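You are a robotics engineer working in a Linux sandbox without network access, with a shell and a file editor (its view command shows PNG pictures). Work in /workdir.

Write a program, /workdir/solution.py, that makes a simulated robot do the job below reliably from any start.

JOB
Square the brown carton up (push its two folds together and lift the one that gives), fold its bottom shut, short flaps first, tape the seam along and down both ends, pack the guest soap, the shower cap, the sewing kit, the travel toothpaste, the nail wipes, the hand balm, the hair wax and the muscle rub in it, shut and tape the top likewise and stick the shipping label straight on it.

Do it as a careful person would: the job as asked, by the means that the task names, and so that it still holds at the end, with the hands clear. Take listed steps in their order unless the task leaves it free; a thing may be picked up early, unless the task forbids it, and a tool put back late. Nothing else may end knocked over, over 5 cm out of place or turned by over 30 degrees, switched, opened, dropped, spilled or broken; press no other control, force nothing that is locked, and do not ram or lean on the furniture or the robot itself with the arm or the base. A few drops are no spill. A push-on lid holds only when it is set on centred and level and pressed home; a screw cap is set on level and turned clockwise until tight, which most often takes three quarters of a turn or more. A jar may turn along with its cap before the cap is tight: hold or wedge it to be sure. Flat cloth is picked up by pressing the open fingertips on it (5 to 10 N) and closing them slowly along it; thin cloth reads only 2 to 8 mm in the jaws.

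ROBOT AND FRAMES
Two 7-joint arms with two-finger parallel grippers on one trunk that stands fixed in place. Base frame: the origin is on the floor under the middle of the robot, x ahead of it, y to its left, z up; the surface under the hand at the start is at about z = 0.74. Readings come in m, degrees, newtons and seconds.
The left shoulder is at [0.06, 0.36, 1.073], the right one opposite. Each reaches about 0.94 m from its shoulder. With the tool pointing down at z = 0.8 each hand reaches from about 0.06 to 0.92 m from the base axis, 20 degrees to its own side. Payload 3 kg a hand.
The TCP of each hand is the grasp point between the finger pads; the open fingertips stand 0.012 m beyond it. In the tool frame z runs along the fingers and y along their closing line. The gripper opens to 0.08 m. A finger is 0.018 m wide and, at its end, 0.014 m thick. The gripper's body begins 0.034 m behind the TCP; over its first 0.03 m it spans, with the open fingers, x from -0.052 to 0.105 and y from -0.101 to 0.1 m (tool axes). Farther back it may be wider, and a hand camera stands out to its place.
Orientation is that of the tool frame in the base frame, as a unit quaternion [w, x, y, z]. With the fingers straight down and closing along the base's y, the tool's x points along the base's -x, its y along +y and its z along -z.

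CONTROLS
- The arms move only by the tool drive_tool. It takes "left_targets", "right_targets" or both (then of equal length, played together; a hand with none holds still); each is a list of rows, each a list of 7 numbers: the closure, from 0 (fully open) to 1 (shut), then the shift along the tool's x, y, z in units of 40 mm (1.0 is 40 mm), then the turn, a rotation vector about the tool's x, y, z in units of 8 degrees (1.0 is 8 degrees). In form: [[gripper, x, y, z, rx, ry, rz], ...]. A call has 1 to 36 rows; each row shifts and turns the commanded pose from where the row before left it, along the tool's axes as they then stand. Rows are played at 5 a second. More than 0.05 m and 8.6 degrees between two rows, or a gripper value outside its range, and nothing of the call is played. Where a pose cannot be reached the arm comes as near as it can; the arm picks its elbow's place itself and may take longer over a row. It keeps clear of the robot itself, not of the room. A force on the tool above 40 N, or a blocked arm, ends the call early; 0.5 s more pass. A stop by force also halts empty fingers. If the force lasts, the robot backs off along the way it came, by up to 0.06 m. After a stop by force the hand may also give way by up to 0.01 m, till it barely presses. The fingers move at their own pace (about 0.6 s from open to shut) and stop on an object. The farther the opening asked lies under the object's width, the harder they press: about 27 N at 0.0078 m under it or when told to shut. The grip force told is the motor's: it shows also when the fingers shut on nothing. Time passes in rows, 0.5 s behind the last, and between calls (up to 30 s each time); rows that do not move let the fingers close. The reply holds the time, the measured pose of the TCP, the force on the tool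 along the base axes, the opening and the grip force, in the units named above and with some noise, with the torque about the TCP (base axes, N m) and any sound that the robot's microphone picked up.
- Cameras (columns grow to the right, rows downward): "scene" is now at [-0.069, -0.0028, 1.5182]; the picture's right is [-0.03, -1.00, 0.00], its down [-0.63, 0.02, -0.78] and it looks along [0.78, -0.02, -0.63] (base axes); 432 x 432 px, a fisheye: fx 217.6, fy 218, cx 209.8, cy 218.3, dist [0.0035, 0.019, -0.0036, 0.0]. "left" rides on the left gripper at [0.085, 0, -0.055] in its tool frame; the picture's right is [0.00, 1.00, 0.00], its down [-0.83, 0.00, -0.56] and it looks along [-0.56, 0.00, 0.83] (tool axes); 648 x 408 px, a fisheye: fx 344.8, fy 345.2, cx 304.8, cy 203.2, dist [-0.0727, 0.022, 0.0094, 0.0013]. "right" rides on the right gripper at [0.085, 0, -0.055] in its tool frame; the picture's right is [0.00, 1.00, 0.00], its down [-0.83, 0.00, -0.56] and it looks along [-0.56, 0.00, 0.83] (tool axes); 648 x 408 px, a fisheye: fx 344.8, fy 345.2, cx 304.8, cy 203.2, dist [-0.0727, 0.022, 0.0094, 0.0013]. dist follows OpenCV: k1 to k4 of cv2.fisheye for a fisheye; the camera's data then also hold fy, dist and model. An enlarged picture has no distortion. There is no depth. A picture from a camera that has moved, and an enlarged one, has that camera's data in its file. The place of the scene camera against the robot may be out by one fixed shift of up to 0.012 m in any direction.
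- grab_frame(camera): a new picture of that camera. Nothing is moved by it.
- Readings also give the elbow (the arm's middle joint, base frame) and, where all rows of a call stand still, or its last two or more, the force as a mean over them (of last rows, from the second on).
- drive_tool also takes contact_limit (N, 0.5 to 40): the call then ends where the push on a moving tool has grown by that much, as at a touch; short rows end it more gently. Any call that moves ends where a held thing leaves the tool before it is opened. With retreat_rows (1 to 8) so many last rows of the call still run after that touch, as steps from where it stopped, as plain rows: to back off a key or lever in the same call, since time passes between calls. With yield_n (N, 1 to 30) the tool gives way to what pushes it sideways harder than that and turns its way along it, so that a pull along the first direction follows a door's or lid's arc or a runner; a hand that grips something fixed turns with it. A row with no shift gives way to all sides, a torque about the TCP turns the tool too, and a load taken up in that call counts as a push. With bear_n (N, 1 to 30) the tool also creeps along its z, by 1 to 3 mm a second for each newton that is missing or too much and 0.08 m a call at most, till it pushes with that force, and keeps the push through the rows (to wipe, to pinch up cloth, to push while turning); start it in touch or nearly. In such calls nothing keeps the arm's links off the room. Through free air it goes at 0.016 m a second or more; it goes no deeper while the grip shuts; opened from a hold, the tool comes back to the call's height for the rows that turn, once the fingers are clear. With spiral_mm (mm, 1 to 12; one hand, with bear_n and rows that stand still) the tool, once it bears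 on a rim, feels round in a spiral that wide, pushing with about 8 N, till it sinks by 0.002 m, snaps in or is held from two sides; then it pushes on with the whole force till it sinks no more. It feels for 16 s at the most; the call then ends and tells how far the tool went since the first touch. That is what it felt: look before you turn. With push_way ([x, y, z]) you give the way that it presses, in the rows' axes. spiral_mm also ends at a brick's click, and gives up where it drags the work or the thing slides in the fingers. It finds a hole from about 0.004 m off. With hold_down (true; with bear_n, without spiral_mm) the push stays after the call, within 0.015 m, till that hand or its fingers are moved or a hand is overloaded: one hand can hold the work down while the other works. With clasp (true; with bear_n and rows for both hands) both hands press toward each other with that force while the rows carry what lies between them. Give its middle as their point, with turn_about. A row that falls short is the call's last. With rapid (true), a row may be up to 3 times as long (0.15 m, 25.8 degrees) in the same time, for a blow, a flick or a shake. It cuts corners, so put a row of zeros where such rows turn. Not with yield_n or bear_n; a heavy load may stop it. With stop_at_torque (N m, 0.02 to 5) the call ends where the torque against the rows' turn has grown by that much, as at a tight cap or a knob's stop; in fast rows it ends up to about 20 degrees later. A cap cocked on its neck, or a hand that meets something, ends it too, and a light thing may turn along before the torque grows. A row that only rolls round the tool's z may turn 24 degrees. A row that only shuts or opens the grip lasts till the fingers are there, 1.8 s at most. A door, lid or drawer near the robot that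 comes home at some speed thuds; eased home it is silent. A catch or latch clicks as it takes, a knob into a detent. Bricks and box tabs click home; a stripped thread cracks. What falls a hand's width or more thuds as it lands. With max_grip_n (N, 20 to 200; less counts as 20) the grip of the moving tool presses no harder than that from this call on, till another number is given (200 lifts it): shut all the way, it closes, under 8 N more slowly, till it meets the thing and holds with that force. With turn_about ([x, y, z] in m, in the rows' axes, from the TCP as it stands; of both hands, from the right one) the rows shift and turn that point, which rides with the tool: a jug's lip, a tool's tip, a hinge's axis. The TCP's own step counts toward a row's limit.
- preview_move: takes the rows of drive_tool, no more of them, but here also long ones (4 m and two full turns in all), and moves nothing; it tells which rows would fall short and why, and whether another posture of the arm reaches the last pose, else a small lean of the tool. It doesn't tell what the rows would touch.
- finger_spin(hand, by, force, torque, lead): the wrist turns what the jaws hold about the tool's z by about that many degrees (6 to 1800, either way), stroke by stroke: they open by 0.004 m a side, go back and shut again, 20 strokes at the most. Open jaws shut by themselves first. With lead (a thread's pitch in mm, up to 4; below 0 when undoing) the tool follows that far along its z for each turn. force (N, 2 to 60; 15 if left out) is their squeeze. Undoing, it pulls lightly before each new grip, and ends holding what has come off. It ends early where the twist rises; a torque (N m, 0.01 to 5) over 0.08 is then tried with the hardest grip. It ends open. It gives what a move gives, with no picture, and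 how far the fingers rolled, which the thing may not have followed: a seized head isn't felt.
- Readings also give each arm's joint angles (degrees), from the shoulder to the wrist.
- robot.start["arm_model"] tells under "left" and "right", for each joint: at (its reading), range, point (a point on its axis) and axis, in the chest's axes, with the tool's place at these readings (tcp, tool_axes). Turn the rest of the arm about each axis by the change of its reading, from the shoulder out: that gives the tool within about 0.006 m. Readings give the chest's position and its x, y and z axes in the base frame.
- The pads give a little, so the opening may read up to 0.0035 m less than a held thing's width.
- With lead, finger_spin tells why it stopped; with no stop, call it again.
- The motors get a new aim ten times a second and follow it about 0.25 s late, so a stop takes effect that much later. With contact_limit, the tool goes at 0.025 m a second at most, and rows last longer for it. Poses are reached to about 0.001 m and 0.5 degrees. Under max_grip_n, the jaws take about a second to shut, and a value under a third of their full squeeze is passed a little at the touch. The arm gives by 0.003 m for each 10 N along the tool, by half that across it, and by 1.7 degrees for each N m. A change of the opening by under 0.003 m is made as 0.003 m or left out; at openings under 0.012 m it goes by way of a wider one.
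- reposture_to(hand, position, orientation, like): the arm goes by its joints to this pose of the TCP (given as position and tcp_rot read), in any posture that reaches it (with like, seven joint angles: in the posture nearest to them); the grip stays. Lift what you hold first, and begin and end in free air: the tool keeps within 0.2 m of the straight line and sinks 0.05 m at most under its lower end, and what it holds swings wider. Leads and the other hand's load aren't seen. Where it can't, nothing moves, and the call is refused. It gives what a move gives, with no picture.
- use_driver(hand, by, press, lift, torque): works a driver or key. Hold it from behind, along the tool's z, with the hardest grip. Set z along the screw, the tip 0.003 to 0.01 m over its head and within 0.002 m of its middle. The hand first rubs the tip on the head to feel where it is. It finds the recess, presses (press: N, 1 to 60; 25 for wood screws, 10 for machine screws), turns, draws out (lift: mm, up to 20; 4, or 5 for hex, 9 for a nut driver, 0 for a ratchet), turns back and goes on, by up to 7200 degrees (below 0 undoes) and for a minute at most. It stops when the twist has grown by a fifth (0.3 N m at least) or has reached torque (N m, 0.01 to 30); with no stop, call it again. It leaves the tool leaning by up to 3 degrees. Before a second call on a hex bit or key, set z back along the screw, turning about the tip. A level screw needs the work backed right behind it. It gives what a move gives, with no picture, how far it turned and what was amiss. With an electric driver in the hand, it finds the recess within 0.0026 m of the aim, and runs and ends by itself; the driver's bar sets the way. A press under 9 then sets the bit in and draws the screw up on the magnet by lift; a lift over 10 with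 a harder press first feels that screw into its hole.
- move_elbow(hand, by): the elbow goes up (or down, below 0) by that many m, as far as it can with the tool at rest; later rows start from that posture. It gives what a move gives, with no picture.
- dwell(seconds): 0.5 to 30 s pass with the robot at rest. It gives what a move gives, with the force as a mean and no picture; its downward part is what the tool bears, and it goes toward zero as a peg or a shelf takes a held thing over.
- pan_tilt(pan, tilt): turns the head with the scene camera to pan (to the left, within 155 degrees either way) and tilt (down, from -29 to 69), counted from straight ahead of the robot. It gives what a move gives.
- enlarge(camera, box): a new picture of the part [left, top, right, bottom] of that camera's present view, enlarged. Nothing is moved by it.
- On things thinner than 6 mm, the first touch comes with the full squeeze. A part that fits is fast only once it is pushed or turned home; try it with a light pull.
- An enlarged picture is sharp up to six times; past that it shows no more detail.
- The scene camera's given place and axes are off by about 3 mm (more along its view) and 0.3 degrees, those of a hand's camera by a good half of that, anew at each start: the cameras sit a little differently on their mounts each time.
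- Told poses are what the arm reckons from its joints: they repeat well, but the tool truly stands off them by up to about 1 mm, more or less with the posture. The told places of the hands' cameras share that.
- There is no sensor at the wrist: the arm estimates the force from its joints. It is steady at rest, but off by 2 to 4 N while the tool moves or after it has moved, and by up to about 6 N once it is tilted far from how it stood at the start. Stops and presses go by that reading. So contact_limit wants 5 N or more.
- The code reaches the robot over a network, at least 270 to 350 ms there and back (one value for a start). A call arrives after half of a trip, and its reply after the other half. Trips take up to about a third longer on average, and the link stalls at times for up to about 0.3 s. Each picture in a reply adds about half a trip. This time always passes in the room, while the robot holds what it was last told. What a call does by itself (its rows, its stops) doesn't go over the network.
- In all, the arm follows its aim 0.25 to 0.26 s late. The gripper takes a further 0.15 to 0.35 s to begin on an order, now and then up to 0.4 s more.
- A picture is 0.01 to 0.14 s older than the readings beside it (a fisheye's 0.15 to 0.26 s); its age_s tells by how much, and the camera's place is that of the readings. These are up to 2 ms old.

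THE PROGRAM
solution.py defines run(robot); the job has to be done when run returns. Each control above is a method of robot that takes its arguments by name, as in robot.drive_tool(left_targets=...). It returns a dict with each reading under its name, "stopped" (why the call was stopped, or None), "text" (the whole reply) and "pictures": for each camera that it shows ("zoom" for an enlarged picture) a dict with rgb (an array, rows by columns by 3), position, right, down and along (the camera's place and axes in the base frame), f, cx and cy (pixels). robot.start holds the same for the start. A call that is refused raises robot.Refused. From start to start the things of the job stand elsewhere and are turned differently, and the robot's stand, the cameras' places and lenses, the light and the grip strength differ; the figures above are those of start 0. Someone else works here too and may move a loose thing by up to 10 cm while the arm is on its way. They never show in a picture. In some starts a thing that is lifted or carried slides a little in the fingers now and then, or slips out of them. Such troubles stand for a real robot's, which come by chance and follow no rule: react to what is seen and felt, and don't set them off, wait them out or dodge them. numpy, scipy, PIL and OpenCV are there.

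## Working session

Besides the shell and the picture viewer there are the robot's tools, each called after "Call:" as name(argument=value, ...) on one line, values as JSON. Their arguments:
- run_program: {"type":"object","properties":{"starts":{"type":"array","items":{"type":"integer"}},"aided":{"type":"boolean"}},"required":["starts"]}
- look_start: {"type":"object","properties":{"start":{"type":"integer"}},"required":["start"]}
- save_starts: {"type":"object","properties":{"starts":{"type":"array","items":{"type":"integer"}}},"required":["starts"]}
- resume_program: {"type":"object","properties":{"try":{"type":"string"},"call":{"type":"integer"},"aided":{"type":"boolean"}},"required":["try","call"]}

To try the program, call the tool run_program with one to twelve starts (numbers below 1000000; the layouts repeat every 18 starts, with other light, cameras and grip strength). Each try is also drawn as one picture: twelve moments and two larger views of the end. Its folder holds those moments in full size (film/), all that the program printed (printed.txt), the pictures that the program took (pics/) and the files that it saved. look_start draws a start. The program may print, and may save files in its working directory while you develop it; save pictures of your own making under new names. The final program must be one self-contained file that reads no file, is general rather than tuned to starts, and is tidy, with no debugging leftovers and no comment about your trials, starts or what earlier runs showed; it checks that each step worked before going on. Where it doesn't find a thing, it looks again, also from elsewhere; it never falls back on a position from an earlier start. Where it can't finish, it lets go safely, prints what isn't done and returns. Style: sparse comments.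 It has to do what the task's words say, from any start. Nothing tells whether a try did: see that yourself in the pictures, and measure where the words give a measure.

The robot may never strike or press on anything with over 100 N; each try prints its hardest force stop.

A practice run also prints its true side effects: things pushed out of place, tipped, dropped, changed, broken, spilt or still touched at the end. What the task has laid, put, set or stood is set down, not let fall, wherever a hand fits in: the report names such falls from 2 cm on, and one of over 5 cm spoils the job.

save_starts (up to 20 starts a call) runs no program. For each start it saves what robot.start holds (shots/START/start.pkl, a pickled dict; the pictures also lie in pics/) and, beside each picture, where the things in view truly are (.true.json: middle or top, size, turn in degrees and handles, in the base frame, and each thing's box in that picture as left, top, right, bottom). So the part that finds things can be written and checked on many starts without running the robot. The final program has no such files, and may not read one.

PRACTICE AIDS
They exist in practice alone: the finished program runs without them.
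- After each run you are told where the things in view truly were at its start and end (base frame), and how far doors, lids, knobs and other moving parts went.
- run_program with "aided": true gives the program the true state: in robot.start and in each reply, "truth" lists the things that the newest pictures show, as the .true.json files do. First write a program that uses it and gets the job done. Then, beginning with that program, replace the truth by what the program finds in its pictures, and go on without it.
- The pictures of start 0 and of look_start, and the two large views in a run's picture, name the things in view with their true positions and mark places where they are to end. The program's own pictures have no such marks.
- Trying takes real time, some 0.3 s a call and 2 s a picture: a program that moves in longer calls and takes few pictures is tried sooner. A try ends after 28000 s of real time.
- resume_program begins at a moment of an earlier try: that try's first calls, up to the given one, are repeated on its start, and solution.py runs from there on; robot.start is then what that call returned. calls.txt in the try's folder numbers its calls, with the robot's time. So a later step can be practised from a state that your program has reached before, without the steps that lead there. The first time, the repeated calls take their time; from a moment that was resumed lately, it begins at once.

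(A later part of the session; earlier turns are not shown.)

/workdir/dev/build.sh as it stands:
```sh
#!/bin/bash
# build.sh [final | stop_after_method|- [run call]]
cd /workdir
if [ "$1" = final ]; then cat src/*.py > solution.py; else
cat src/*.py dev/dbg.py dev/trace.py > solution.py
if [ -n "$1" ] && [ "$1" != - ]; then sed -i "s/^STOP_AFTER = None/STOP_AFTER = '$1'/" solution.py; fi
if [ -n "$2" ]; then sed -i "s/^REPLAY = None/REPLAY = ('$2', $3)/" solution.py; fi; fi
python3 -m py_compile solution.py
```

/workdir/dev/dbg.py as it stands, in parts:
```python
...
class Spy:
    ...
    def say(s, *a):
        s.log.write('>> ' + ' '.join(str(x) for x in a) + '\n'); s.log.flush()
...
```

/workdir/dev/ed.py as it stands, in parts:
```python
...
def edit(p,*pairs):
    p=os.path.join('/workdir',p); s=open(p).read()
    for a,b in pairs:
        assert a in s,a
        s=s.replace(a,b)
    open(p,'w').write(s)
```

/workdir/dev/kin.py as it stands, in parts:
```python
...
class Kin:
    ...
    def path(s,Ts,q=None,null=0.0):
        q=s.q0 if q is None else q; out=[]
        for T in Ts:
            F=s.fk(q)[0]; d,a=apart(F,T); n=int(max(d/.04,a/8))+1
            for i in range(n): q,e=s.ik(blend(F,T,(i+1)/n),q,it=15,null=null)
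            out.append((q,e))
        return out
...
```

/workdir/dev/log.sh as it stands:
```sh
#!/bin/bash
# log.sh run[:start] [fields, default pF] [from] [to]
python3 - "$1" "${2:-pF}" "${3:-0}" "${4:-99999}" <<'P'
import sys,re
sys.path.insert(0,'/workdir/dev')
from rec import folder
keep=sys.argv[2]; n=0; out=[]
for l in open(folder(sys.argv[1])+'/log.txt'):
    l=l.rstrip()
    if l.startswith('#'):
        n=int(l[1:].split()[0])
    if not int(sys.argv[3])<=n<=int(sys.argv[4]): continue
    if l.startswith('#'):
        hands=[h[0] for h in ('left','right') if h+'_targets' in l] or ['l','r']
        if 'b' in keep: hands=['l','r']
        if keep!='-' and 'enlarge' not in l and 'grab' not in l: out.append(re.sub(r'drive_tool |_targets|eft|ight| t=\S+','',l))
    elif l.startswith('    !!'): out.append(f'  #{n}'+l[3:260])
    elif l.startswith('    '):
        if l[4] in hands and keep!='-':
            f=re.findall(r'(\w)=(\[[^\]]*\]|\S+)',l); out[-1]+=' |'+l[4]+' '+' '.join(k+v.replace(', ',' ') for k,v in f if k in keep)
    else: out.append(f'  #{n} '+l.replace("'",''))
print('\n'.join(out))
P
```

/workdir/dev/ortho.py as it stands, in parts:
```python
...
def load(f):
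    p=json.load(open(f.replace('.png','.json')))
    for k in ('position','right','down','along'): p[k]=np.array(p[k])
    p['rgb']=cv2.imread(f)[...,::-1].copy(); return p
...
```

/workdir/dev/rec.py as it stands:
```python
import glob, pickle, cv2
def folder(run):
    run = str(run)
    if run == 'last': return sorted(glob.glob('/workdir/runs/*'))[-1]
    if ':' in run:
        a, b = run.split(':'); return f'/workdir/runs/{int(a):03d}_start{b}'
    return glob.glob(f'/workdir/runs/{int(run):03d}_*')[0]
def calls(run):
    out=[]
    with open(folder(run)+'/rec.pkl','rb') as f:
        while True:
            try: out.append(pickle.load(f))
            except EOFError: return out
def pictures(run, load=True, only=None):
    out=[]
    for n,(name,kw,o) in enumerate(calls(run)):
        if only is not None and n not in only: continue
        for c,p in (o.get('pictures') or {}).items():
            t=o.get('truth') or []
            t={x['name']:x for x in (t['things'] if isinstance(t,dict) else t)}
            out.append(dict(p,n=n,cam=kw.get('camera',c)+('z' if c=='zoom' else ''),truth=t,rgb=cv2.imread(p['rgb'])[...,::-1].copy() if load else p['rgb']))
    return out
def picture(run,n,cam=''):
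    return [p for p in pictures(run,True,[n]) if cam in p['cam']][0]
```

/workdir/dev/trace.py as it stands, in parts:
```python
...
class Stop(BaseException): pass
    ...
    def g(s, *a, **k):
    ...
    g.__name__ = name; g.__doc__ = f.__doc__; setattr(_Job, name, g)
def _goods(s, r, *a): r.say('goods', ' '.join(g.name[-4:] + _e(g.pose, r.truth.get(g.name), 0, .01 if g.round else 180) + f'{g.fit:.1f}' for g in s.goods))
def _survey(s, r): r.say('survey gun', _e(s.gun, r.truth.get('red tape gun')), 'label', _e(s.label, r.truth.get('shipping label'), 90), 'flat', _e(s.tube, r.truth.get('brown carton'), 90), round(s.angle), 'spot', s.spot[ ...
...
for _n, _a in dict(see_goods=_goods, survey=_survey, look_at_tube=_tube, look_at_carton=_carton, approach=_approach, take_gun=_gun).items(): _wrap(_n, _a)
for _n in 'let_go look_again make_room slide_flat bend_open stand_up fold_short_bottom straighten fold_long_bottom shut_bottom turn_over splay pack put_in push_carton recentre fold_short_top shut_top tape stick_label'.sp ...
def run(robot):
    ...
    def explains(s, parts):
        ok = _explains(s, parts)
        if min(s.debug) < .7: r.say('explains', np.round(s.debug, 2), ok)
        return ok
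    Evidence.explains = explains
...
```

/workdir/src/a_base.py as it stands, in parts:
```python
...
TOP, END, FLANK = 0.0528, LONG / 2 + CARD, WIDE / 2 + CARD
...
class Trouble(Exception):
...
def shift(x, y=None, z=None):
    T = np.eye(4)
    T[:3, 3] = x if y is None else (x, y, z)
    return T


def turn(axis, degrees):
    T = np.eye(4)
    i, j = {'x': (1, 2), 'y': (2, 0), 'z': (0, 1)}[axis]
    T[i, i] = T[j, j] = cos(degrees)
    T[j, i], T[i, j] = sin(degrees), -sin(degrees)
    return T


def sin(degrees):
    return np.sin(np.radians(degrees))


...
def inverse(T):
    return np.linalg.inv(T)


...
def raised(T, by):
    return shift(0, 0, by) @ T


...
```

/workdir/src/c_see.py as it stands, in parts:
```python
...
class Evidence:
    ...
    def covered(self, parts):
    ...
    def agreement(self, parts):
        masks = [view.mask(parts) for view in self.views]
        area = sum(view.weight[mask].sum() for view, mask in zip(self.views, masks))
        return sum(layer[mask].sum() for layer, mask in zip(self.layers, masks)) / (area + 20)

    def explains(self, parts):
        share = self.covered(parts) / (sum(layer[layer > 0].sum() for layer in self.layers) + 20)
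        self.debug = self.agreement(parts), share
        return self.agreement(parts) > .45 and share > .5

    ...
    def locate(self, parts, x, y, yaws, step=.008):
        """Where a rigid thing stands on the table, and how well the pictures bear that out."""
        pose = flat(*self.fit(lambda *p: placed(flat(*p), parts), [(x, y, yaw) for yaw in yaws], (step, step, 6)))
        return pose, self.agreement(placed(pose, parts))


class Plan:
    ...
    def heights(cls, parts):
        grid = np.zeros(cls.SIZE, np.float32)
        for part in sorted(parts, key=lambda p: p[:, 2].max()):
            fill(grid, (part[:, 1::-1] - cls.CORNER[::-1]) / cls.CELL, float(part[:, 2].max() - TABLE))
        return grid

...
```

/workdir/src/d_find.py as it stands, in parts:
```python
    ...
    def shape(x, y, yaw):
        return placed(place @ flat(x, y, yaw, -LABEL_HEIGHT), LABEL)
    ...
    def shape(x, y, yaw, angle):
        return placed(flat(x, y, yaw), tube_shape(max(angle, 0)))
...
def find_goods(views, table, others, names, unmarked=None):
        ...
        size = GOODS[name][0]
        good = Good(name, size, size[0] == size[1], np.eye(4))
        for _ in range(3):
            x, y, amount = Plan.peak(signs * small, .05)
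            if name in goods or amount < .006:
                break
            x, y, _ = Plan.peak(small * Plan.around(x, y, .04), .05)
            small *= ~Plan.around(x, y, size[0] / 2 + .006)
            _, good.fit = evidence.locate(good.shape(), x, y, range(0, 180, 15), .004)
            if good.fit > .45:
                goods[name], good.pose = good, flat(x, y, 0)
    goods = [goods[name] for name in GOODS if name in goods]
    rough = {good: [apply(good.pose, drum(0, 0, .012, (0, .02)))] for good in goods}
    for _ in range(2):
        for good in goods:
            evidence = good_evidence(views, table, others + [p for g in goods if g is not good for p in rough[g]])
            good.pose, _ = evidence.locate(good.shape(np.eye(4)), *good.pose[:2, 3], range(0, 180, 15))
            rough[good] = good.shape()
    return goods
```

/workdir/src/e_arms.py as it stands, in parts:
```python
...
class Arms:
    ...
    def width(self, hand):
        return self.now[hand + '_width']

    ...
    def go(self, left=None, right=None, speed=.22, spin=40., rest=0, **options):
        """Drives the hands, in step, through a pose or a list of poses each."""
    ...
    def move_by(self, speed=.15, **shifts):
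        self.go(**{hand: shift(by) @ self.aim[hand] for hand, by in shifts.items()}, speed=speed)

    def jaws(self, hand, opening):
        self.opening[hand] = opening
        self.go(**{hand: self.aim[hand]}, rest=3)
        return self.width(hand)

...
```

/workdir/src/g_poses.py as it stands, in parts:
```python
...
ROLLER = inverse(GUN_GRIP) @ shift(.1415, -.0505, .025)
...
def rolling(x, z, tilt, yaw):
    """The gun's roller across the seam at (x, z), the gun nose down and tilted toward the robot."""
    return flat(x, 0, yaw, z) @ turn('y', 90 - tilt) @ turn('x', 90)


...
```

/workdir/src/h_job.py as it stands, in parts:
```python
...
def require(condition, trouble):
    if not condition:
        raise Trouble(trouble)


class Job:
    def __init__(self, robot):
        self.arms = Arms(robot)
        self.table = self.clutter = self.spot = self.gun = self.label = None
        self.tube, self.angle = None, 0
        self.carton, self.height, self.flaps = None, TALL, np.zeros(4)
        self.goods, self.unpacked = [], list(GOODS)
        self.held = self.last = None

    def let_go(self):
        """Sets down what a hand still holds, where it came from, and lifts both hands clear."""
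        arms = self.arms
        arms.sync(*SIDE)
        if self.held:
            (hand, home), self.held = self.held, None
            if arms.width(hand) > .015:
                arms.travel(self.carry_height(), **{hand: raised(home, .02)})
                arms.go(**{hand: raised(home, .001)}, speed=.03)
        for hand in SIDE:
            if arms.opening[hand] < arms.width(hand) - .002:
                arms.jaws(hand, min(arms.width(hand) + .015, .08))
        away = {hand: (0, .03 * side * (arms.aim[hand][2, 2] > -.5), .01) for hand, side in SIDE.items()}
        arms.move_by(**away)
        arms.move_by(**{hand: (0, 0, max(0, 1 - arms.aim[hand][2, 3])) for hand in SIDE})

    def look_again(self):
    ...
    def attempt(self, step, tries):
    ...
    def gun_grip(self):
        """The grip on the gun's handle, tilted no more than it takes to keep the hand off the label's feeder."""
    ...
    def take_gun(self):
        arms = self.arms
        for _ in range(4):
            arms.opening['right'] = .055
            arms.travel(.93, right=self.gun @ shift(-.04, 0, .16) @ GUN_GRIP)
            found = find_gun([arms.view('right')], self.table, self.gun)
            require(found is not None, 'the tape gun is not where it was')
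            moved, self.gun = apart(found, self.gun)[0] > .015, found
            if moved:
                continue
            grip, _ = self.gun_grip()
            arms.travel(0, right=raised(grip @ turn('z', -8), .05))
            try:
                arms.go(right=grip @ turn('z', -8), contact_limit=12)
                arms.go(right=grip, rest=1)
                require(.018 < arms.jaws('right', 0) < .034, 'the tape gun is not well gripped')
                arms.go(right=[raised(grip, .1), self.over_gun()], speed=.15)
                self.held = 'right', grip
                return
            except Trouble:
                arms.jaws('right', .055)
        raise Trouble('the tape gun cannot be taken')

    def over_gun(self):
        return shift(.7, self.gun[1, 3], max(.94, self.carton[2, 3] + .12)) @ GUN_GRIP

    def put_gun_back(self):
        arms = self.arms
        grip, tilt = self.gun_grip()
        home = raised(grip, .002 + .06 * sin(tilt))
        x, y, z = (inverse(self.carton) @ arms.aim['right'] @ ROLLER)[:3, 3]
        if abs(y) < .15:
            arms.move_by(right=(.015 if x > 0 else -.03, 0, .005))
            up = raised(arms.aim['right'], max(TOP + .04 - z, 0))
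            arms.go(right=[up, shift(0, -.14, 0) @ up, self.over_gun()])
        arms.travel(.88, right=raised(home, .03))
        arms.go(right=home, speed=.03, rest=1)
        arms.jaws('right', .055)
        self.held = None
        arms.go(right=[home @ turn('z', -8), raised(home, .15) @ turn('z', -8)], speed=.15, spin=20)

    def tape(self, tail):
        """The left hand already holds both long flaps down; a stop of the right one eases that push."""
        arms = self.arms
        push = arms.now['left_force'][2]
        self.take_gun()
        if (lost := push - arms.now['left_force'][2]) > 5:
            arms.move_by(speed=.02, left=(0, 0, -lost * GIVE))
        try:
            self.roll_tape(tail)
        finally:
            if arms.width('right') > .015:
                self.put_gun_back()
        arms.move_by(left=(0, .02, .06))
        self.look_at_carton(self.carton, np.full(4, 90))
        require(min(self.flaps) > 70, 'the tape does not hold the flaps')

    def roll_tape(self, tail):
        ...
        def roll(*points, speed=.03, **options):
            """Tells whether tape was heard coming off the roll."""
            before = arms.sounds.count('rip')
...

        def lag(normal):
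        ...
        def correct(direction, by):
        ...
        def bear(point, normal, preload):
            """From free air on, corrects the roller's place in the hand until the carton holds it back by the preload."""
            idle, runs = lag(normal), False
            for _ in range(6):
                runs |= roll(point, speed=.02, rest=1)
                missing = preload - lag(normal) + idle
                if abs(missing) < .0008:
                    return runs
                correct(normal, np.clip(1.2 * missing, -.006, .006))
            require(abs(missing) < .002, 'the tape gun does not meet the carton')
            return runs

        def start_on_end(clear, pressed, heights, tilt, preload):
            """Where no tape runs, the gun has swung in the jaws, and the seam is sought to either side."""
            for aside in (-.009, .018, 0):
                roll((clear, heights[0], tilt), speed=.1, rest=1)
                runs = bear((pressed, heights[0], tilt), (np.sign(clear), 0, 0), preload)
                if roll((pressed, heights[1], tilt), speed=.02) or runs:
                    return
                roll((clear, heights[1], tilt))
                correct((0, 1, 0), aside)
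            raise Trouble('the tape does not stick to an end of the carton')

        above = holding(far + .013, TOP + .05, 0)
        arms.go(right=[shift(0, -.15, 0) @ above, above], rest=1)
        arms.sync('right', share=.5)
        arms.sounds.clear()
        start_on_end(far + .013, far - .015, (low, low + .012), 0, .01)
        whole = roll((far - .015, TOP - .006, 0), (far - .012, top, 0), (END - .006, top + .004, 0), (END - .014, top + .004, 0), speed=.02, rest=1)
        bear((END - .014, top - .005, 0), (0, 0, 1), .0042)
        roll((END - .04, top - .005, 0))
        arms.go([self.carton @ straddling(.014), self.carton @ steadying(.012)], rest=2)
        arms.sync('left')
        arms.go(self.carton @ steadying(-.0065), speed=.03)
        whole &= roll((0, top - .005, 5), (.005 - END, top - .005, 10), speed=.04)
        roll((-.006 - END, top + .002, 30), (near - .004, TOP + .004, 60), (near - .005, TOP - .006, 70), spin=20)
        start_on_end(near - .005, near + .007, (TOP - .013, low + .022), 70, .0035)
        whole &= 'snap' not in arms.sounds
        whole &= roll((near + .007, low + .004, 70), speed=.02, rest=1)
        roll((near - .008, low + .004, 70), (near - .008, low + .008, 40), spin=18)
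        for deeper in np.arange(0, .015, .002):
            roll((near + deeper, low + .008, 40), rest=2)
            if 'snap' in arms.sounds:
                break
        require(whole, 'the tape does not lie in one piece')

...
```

```bash
cd /workdir; dev/log.sh 074:37 pFw 498 562 | cut -c1-200 | grep -v '^#[0-9]* l=' ; python3 - <<'P'
import sys,pickle
sys.path.insert(0,'dev')
from rec import *
f=open(folder('074:37')+'/rec.pkl','rb')
for n in range(640):
    try: name,kw,o=pickle.load(f)
    except EOFError: break
    t=o.get('truth')
    if t and o.get('pictures'):
        for x in (t['things'] if isinstance(t,dict) else t):
            if 'gun' in x['name']: print(n,x)
P
```

```text
  #503 >> goods
#505 reposture_to hand=l position=[0.51485, 0.21985, 1.05006] like=[21.900000000000006, -15, 0, 132.8, 0, 62.2, 37.7] orientation=[-0.0002999980145232486, 0.0008999940435698747, 0.9999991450109517, -0
  #507 >> carton [0.645  0.0065] 0.0 (-1.5 1.5 0.0) z=0.792 [90. 90. 90. 88.] true {f: 90, l: 90, b: 90}
  #507 >> == shut_top t=1167.6
  #507 >> == recentre t=1167.6
#509 r=5 |r p[0.7047 -0.1069 0.9045] F[-1.6 -1.7 2.1] w0.0504
#510 r=6 |r p[0.7047 -0.0387 0.8786] F[-0.8 -2.6 1.9] w0.0504
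#520 r=4 |r p[0.7046 -0.111 0.9385] F[-1.0 -1.1 -0.2] w0.0504
  #520 >> == tape t=1198.8
#521 r=14 |r p[0.6603 -0.4858 0.9273] F[-0.2 -0.9 -2.3] w0.0554
#523 r=2 |r p[0.6811 -0.4837 0.9273] F[-0.4 -1.0 0.5] w0.0554
#525 r=4 |r p[0.7176 -0.4904 0.8167] F[0.2 -0.1 -1.6] w0.0554
#526 r=2 contact_limit=12 |r p[0.7174 -0.4902 0.7911] F[-2.3 -1.6 1.0] w0.0553
  #526 !! stopped in row 2 (right hand): the force on the tool changed by as much as was asked; the commanded pose now lies on the row's line, as far along as the tool got
#527 r=4 |r p[0.7179 -0.4901 0.7912] F[-2.7 -2.3 0.8] w0.0555
#528 r=7 |r p[0.6789 -0.4832 0.9262] F[0.3 -0.9 -0.5] w0.0554
#530 r=4 |r p[0.7226 -0.4858 0.8162] F[-1.3 -2.1 -0.4] w0.0554
#531 r=2 contact_limit=12 |r p[0.7227 -0.4864 0.7991] F[-1.8 -1.1 1.0] w0.0555
  #531 !! stopped in row 2 (right hand): the force on the tool changed by as much as was asked; the commanded pose now lies on the row's line, as far along as the tool got
#532 r=4 |r p[0.7227 -0.4863 0.7992] F[-2.1 -1.4 0.8] w0.0555
#533 r=6 |r p[0.6845 -0.4778 0.9266] F[0.4 -2.0 -1.4] w0.0554
  #534 >> TROUBLE in take_gun the tape gun cannot be taken
  #534 >> == let_go t=1220.9
  #536 >> == look_again t=1224.5
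  #542 >> goods
#544 reposture_to hand=l position=[0.51485, 0.22015, 1.05] like=[18.099999999999998, -15, 0, 134.2, 0, 56.9, 22.1] orientation=[0.00029999947750165585, -2.646978555737856e-23, 0.9999997750007584, 0.00
#545 reposture_to hand=r position=[0.51503, -0.21952, 1.04997] like=[18.799999999999997, -15, 0, 133.7, 0, 57.7, 25.6] orientation=[-0.0002999985370126029, 0.0008999956110379375, 0.9999993700059461, -
  #547 >> carton [0.647  0.0065] 0.0 (0.0 1.5 0.0) z=0.792 [90. 90. 90. 88.] true {f: 90, l: 90, b: 90}
  #547 >> == shut_top t=1240.0
  #547 >> == recentre t=1240.0
#549 r=5 |r p[0.7068 -0.1062 0.9044] F[-1.4 -2.4 3.9] w0.0504
#550 r=6 |r p[0.7069 -0.0381 0.8786] F[-0.9 -1.0 2.5] w0.0504
#560 r=4 |r p[0.7061 -0.1113 0.9387] F[-1.0 -1.0 0.6] w0.0504
  #560 >> == tape t=1271.1
#561 r=14 |r p[0.6662 -0.5029 0.9274] F[0.1 -0.5 -0.9] w0.0554
5 {'name': 'red tape gun', 'centre': [0.795, -0.466, 0.769], 'size': [0.307, 0.125, 0.058], 'yaw': 3.0, 'tilt': 0, 'foot_top_z': [0.74, 0.798], 'handles': [[0.702, -0.488, 0.769]]}
6 {'name': 'red tape gun', 'centre': [0.795, -0.466, 0.769], 'size': [0.307, 0.125, 0.058], 'yaw': 3.0, 'tilt': 0, 'foot_top_z': [0.74, 0.798], 'handles': [[0.702, -0.488, 0.769]]}
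300 {'name': 'red tape gun', 'centre': [0.792, -0.46, 0.769], 'size': [0.307, 0.125, 0.058], 'yaw': 4.0, 'tilt': 0, 'foot_top_z': [0.74, 0.798], 'handles': [[0.7, -0.485, 0.769]]}
312 {'name': 'red tape gun', 'centre': [0.792, -0.46, 0.769], 'size': [0.307, 0.125, 0.058], 'yaw': 4.0, 'tilt': 0, 'foot_top_z': [0.74, 0.798], 'handles': [[0.7, -0.485, 0.769]]}
502 {'name': 'red tape gun', 'centre': [0.741, -0.492, 0.788], 'size': [0.307, 0.125, 0.058], 'yaw': -14.0, 'tilt': 39, 'foot_top_z': [0.691, 0.884], 'handles': [[0.647, -0.484, 0.774]]}
503 {'name': 'red tape gun', 'centre': [0.741, -0.492, 0.788], 'size': [0.307, 0.125, 0.058], 'yaw': -14.0, 'tilt': 39, 'foot_top_z': [0.691, 0.884], 'handles': [[0.647, -0.484, 0.774]]}
601 {'name': 'red tape gun', 'centre': [0.75, -0.498, 0.769], 'size': [0.307, 0.125, 0.058], 'yaw': -10.0, 'tilt': 0, 'foot_top_z': [0.74, 0.798], 'handles': [[0.655, -0.498, 0.769]]}
```

```bash
cd /workdir; for d in runs/0[4-7]*; do [ -f $d/log.txt ] && awk -v d=$(basename $d) '/^>> == /{st=$3" "$4" "$5} /^#/{n=$1; t=$2} /^    r p=/{rp=$2$3$4} /^    l p=/{lp=$2$3$4} /left the tool|thud/{print d, n, t, st, "L",lp,"R",rp, substr($0,8,70)}' $d/log.txt; done | cut -c1-220; ls runs | awk -F_ '{print $1}' | uniq -c | tail -30 | tr '\n' ' '
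```

```text
050_start36 #259 t=633.0 put_in hair wax L p=[0.7026,0.2113,0.9604] R p=[0.5002,-0.4494,1.0501] heard: thud | stopped in row 9 (left hand): the held thing left the to
050_start36 #259 t=633.0 put_in hair wax L p=[0.7026,0.2113,0.9604] R p=[0.5002,-0.4494,1.0501] BLE in put_in stopped in row 9 (left hand): the held thing left the to
050_start37 #31 t=60.2 make_room t=6.2  L p=[0.6533,0.2783,0.8786] R p=[0.5006,-0.4498,1.0504] stopped in row 4 (left hand): the held thing left the tool; the comman
050_start37 #31 t=60.2 make_room t=6.2  L p=[0.6533,0.2783,0.8786] R p=[0.5006,-0.4498,1.0504] BLE in make_room stopped in row 4 (left hand): the held thing left the
061_start36 #95 t=223.3 look_again t=219.3  L p=[0.6587,0.3297,1.1106] R p=[0.6595,-0.1802,1.1105] heard: thud
061_start37 #49 t=95.5 make_room t=6.3  L p=[0.7872,0.2382,0.8669] R p=[0.5,-0.4504,1.0503] stopped in row 7 (left hand): the held thing left the tool; the comman
061_start37 #49 t=95.5 make_room t=6.3  L p=[0.7872,0.2382,0.8669] R p=[0.5,-0.4504,1.0503] BLE in make_room stopped in row 7 (left hand): the held thing left the
062_start36 #40 t=78.7 make_room t=5.9  L p=[0.7519,0.1273,0.8803] R p=[0.5001,-0.4511,1.0499] stopped in row 5 (left hand): the held thing left the tool; the comman
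062_start36 #40 t=78.7 make_room t=5.9  L p=[0.7519,0.1273,0.8803] R p=[0.5001,-0.4511,1.0499] BLE in make_room stopped in row 5 (left hand): the held thing left the
062_start36 #78 t=167.3 make_room t=94.5  L p=[0.8127,0.1753,0.7888] R p=[0.5,-0.4492,1.0511] stopped in row 15 (left hand): the held thing left the tool; the comma
062_start36 #78 t=167.3 make_room t=94.5  L p=[0.8127,0.1753,0.7888] R p=[0.5,-0.4492,1.0511] BLE in make_room stopped in row 15 (left hand): the held thing left th
062_start36 #383 t=890.5 let_go t=888.6  L p=[0.5481,-0.0054,0.8585] R p=[0.8411,-0.0029,1.0381] heard: snap, thud
062_start38 #247 t=584.3 put_in muscle rub L p=[0.7201,0.1137,0.9598] R p=[0.5001,-0.4497,1.0504] heard: thud | stopped in row 9 (left hand): the held thing left the to
062_start38 #247 t=584.3 put_in muscle rub L p=[0.7201,0.1137,0.9598] R p=[0.5001,-0.4497,1.0504] BLE in put_in stopped in row 9 (left hand): the held thing left the to
067_start38 #119 t=256.5 tape t=242.8  L p=[0.551,0.0029,0.936] R p=[0.6957,-0.37,0.8632] stopped in row 4 (right hand): the held thing left the tool; the comma
074_start37 #495 t=1146.5 tape t=1055.9  L p=[0.6443,0.0688,0.8599] R p=[0.7504,-0.4775,0.8531] heard: thud | stopped in row 4 (right hand): the held thing left the t
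074_start37 #495 t=1146.5 tape t=1055.9  L p=[0.6443,0.0688,0.8599] R p=[0.7504,-0.4775,0.8531] BLE in tape stopped in row 4 (right hand): the held thing left the too
074_start41 #216 t=477.1 put_in guest soap L p=[0.6442,0.2909,0.8517] R p=[0.4991,-0.4499,1.0504] stopped in row 2 (left hand): the held thing left the tool; the comman
074_start41 #216 t=477.1 put_in guest soap L p=[0.6442,0.2909,0.8517] R p=[0.4991,-0.4499,1.0504] BLE in put_in stopped in row 2 (left hand): the held thing left the to
      1 046       4 047      12 048       2 049       4 050       1 051       1 052       1 053       1 054       1 055       1 056       1 057       1 058       1 059       1 060       4 061       4 062       1 063       1 064       1 065       1 066       4 067       1 068       1 069       1 070       1 071       1 072       1 073       4 074       1 075 
```

```bash
cd /workdir; cat dev/ed.py; cat dev/t8.py; python3 - <<'P'
import sys; sys.path.insert(0,'dev')
from ed import edit
edit('src/h_job.py',
("""        self.table = self.clutter = self.spot = self.gun = self.label = None
""","""        self.table = self.clutter = self.spot = self.gun = self.gun_home = self.label = None
"""),
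("""                require(.018 < arms.jaws('right', 0) < .034, 'the tape gun is not well gripped')
""","""                require(.018 < arms.jaws('right', 0) < .034, 'the tape gun is not well gripped')
                self.gun_home = found if self.gun_home is None else self.gun_home
"""),
("""        arms = self.arms
        grip, tilt = self.gun_grip()
        home = raised(grip, .002 + .06 * sin(tilt))
        x, y, z = (inverse(self.carton) @ arms.aim['right'] @ ROLLER)[:3, 3]
        if abs(y) < .15:
            arms.move_by(right=(.015 if x > 0 else -.03, 0, .005))
            up = raised(arms.aim['right'], max(TOP + .04 - z, 0))
            arms.go(right=[up, shift(0, -.14, 0) @ up, self.over_gun()])
""","""        arms = self.arms
        if not self.held:
            self.take_gun()
        require(arms.width('right') > .015, 'the tape gun slipped out')
        self.gun = self.gun_home
        grip, tilt = self.gun_grip()
        home = raised(grip, .002 + .06 * sin(tilt))
        x, y, z = (inverse(self.carton) @ arms.aim['right'] @ ROLLER)[:3, 3]
        if abs(y) < .15:
            x, tilt = (x + .015, 0) if x > 0 else (x - .03, 40)
            off, up = (self.carton @ shift(0, y, 0) @ rolling(x, height, tilt, 0) @ inverse(ROLLER) for height in (z + .005, TOP + .04))
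            arms.go(right=off, speed=.15, spin=20)
            arms.go(right=[up, shift(0, -.14, 0) @ up, self.over_gun()])
"""),
("""        self.held = None
        arms.go(right=[home @ turn('z', -8)""","""        self.held = self.gun_home = None
        arms.go(right=[home @ turn('z', -8)"""),
("""            if arms.width('right') > .015:
                self.put_gun_back()
""","""            self.attempt(self.put_gun_back, 4)
"""),
("""        def start_on_end(clear, pressed, heights, tilt, preload):
            \"\"\"Where no tape runs, the gun has swung in the jaws, and the seam is sought to either side.\"\"\"
            for aside in (-.009, .018, 0):
                roll((clear, heights[0], tilt), speed=.1, rest=1)
                runs = bear((pressed, heights[0], tilt), (np.sign(clear), 0, 0), preload)
                if roll((pressed, heights[1], tilt), speed=.02) or runs:
                    return
                roll((clear, heights[1], tilt))
                correct((0, 1, 0), aside)
            raise Trouble('the tape does not stick to an end of the carton')
""","""        def roll_on_end(clear, pressed, heights, tilt, preload):
            \"\"\"If no tape runs on the last stretch, the gun has swung in the jaws, and the seam is sought to either side.\"\"\"
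            for aside in np.diff((0, .018, .009, -.009, .027, 0)):
                roll((clear, heights[0], tilt), speed=.1, rest=1)
                bear((pressed, heights[0], tilt), (np.sign(clear), 0, 0), preload)
                if [roll((pressed, z, tilt), speed=.02, rest=1) for z in heights[1:]][-1]:
                    return
                roll((clear, heights[-1], tilt))
                correct((0, -1, 0), aside)
            raise Trouble('the tape does not stick to an end of the carton')
"""),
("""            idle, runs = lag(normal), False
            for _ in range(6):
                runs |= roll(point, speed=.02, rest=1)
                missing = preload - lag(normal) + idle
                if abs(missing) < .0008:
                    return runs
                correct(normal, np.clip(1.2 * missing, -.006, .006))
            require(abs(missing) < .002, 'the tape gun does not meet the carton')
            return runs
""","""            idle = lag(normal)
            for _ in range(6):
                roll(point, speed=.02, rest=1)
                missing = preload - lag(normal) + idle
                if abs(missing) < .0008:
                    return
                correct(normal, np.clip(1.2 * missing, -.006, .006))
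            require(abs(missing) < .002, 'the tape gun does not meet the carton')
"""),
("start_on_end(far + .013, far - .015, (low, low + .012), 0, .01)","roll_on_end(far + .013, far - .015, (low, low + .018), 0, .01)"),
("""        start_on_end(near - .005, near + .007, (TOP - .013, low + .022), 70, .0035)
        whole &= 'snap' not in arms.sounds
        whole &= roll((near + .007, low + .004, 70), speed=.02, rest=1)
""","""        roll_on_end(near - .005, near + .007, (TOP - .013, low + .022, low + .004), 70, .0035)
        whole &= 'snap' not in arms.sounds
"""))
edit('src/c_see.py',("        self.debug = self.agreement(parts), share\n",""))
edit('src/d_find.py',("""            _, good.fit = evidence.locate(good.shape(), x, y, range(0, 180, 15), .004)
            if good.fit > .45:
""","""            if evidence.locate(good.shape(), x, y, range(0, 180, 15), .004)[1] > .45:
"""))
edit('dev/trace.py',(" + f'{g.fit:.1f}' for g"," for g"),
("""        if min(s.debug) < .7: r.say('explains', np.round(s.debug, 2), ok)
""","""        dbg = s.agreement(parts), s.covered(parts) / (sum(l[l > 0].sum() for l in s.layers) + 20)
        if min(dbg) < .7: r.say('explains', np.round(dbg, 2), ok)
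"""),("push_carton recentre","push_carton recentre put_gun_back"))
P
for d in runs/074* runs/067_start40 runs/067_start39; do echo $d; awk '/^#/{if(p)print line; p=0; line=$1" "$4} /^    r p=/{split($0,a,/[][, ]+/); if(a[4]>0.775 && a[4]<0.795 && a[6]>0.97){p=1; line=line" "a[4]" "a[5]" "a[6]" "$8}} /!! heard/{line=line" "$0}' $d/log.txt | cut -c1-100 | head -14; done
```

```text
import os
def edit(p,*pairs):
    p=os.path.join('/workdir',p); s=open(p).read()
    for a,b in pairs:
        assert a in s,a
        s=s.replace(a,b)
    open(p,'w').write(s)
# regression of the finders on the recorded pictures of some runs; prints only the worst
from t2 import *
def sets(C):
    ns=[n for n,(k,kw,o) in enumerate(C) if k=='grab_frame']
    return [n for n in ns if n+1 in ns and n+3 in ns and n+4 in ns and n+2 not in ns and (n==2 or abs(C[n-1][2].get('left_position',[0,0,0])[2]-1.11)<.004 and C[n-1][2]['left_position'][1]>.2)], [n for n in ns if n-1 not in ns and n+1 not in ns]
R={}
def note(kind,run,n,P,t,dy=0,per=360,fit=1):
    R.setdefault(kind,[]).append((round(float(np.linalg.norm(P[:2,3]-t['centre'][:2]))*1e3,1) if P is not None else 999,round(abs(float(wrap(yaw_of(P)-t['yaw']-dy,per))),1) if P is not None else 999,round(float(fit),2),run,n,t['name']))
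for run in sys.argv[1:]:
    over_,single=sets(calls(run)); A=alltruth(run); table=None
    for n in over_:
        V=views(run,(n,n+1,n+3,n+4)); T={}; [T.update(v.truth) for v in V]
        if table is None:
            table=find_table(V); gun,lab=find_gun(V,table),find_label(V,table)
            if 'red tape gun' in T: note('gun',run,n,gun,T['red tape gun'])
            note('label',run,n,lab,T['shipping label'],90)
        others=placed(gun,GUN)+placed(lab,FEEDER); t=find_tube(V,table,others) if T.get('brown carton',{'centre':[0,0,0]})['centre'][2]<.76 else None
        if t: others+=placed(t[0],tube_shape(t[1] if t[1]>6 else 0))
        else: others+=placed(flat(.645,0,0,TABLE+TOP),carton_shape(TOP,(0,0,-75,-75)))
        names=[k for k in GOODS if k in T and not(abs(T[k]['centre'][0]-.645)<.11 and abs(T[k]['centre'][1])<.075 and not t)]
        G={g.name:g for g in find_goods(V,table,others,names)}
        for k in names: note('goods',run,n,G[k].pose if k in G else None,T[k],0,.01 if GOODS[k][0][0]==.04 else 180,G[k].fit if k in G else 0)
    for n in single:
        V=views(run,[n])
        if not V: continue
        v=V[0]; near=lambda k,d: k in v.truth and np.linalg.norm(v.T[:2,3]-v.truth[k]['centre'][:2])<d
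        if near('shipping label',.1) and v.truth['shipping label']['centre'][2]<.817: note('label near',run,n,find_label(V,table,lab),v.truth['shipping label'],90)
        elif near('red tape gun',.13) and v.truth['red tape gun']['centre'][2]<.78: note('gun near',run,n,find_gun(V,table,gun),v.truth['red tape gun'])
        else:
            G=[Good(k,s[0],s[0][0]==s[0][1],flat(*v.truth[k]['centre'][:2],v.truth[k]['yaw'])) for k,s in GOODS.items() if k in v.truth]
            for g in G:
                if near(g.name,.03):
                    ev=good_evidence(V,table,placed(gun,GUN)+[p for h in G if h is not g for p in h.shape()])
                    P,fit=ev.locate(g.shape(np.eye(4)),*(g.pose[:2,3]+.002),[yaw_of(g.pose)+2],.004); note('good near',run,n,P,v.truth[g.name],0,.01 if g.round else 180,fit)
for k,v in R.items():
    print(k,len(v),'mean',np.round(np.mean([x[:3] for x in v],0),2))
    for i,s in ((0,-1),(1,-1),(2,1)):
        if i<2 or 'good' in k: print('    ',sorted(v,key=lambda x:s*x[i])[:3])
runs/074_start37
#173 right_targets=9 0.7863 0.001 1.0491 F=[5.6,
#174 right_targets=2 0.7843 0.0002 1.0495 F=[7.3,
#175 right_targets=3 0.7837 0.0004 1.0609 F=[4.9,     !! heard: rip
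#221 right_targets=9 0.7869 0.0017 1.0498 F=[5.6,
#222 right_targets=2 0.7862 0.0016 1.0504 F=[5.2,
#223 right_targets=3 0.7862 0.0011 1.0612 F=[4.6,     !! heard: rip
#369 left_targets=14 0.7816 -0.0505 0.9704 F=[0.7,
#402 right_targets=9 0.7874 0.0001 0.9841 F=[7.4,     !! heard: rip
#403 right_targets=2 0.7845 0.0 0.9844 F=[6.5,
#404 right_targets=2 0.7831 -0.0002 0.9851 F=[6.4,
#405 right_targets=4 0.7825 -0.0005 0.9957 F=[7.2,     !! heard: rip
#468 right_targets=9 0.7886 0.0079 0.9853 F=[6.7,     !! heard: rip
#469 right_targets=2 0.7871 0.0075 0.9846 F=[7.2,
#470 right_targets=3 0.7876 0.0071 0.9958 F=[6.4,     !! heard: rip
runs/074_start38
#122 right_targets=8 0.79 -0.01 1.0486 F=[2.5,     !! heard: rip
#123 right_targets=2 0.7888 -0.0101 1.0493 F=[3.8,
#124 right_targets=4 0.7884 -0.0108 1.0612 F=[4.4,     !! heard: rip
#125 right_targets=20 0.7751 -0.0089 1.1206 F=[-0.6,     !! heard: rip, rip
#126 right_targets=4 0.7751 -0.0087 1.112 F=[-1.6,
#127 right_targets=3 0.7755 -0.0092 1.1088 F=[-0.6,
#128 right_targets=2 0.7755 -0.0096 1.1087 F=[-0.3,
#305 right_targets=8 0.7906 -0.0067 0.9837 F=[4.2,     !! heard: rip
#306 right_targets=2 0.7881 -0.0065 0.9846 F=[5.0,
#307 right_targets=4 0.7875 -0.0071 0.9958 F=[3.8,     !! heard: rip
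#309 right_targets=4 0.7751 -0.006 1.0383 F=[-1.7,
#310 right_targets=3 0.7753 -0.0062 1.0374 F=[-1.4,     !! heard: rip
runs/074_start39
#140 right_targets=8 0.7902 -0.006 1.0491 F=[7.1,
#141 right_targets=2 0.7892 -0.0061 1.0495 F=[7.5,
#142 right_targets=4 0.7888 -0.0065 1.0596 F=[6.5,     !! heard: rip
#143 right_targets=21 0.7751 -0.0051 1.1203 F=[1.5,     !! heard: rip, rip
#144 right_targets=4 0.7759 -0.0053 1.1156 F=[1.7,     !! heard: rip
#293 left_targets=14 0.7829 -0.0532 0.9713 F=[1.6,
#326 right_targets=9 0.7896 -0.0037 0.984 F=[6.4,     !! heard: rip
#327 right_targets=3 0.7862 -0.0042 0.9844 F=[7.0,
#328 right_targets=4 0.7859 -0.0041 0.9957 F=[7.3,     !! heard: rip
runs/074_start41
#156 right_targets=9 0.789 -0.0067 1.0499 F=[3.1,
#157 right_targets=2 0.7872 -0.0071 1.0501 F=[4.6,
#158 right_targets=4 0.7873 -0.0075 1.0611 F=[3.2,     !! heard: rip
#322 left_targets=14 0.7812 -0.0564 0.9713 F=[-2.0,
#355 right_targets=8 0.7905 -0.0092 0.9844 F=[3.6,     !! heard: rip
#356 right_targets=2 0.7881 -0.0092 0.9839 F=[4.3,
#357 right_targets=4 0.788 -0.0092 0.9958 F=[3.1,     !! heard: rip
runs/067_start40
#110 right_targets=9 0.7911 -0.0117 1.0496 F=[5.2,
#111 right_targets=2 0.7897 -0.0119 1.05 F=[5.8,
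#112 right_targets=4 0.7893 -0.0122 1.0612 F=[4.5,     !! heard: rip
#113 right_targets=21 0.7764 -0.0109 1.1205 F=[-0.2,     !! heard: rip, rip
#114 right_targets=4 0.7763 -0.011 1.1152 F=[-0.4,
#255 left_targets=14 0.7813 -0.0655 0.9704 F=[-2.3,
#288 right_targets=9 0.7877 -0.0135 0.9844 F=[3.6,     !! heard: rip
#289 right_targets=2 0.7843 -0.0137 0.9846 F=[6.0,
#290 right_targets=4 0.7841 -0.0138 0.9962 F=[5.6,     !! heard: rip
runs/067_start39
#142 right_targets=8 0.7879 -0.0035 1.0491 F=[6.3,
#143 right_targets=2 0.7854 -0.0037 1.0487 F=[7.0,
#144 right_targets=4 0.785 -0.0042 1.0606 F=[6.4,     !! heard: rip
#322 left_targets=14 0.782 -0.0565 0.9707 F=[0.7,
#355 right_targets=8 0.7891 -0.0043 0.9845 F=[5.5,     !! heard: rip
#356 right_targets=3 0.786 -0.0043 0.985 F=[8.4,
#357 right_targets=2 0.7851 -0.0044 0.9849 F=[8.6,
#358 right_targets=4 0.7848 -0.0045 0.9961 F=[7.8,     !! heard: rip
```

```bash
cd /workdir
sed -i 's/,G\[k\].fit if k in G else 0)/,1)/' dev/t8.py; dev/build.sh
```

```text
(no output)
```

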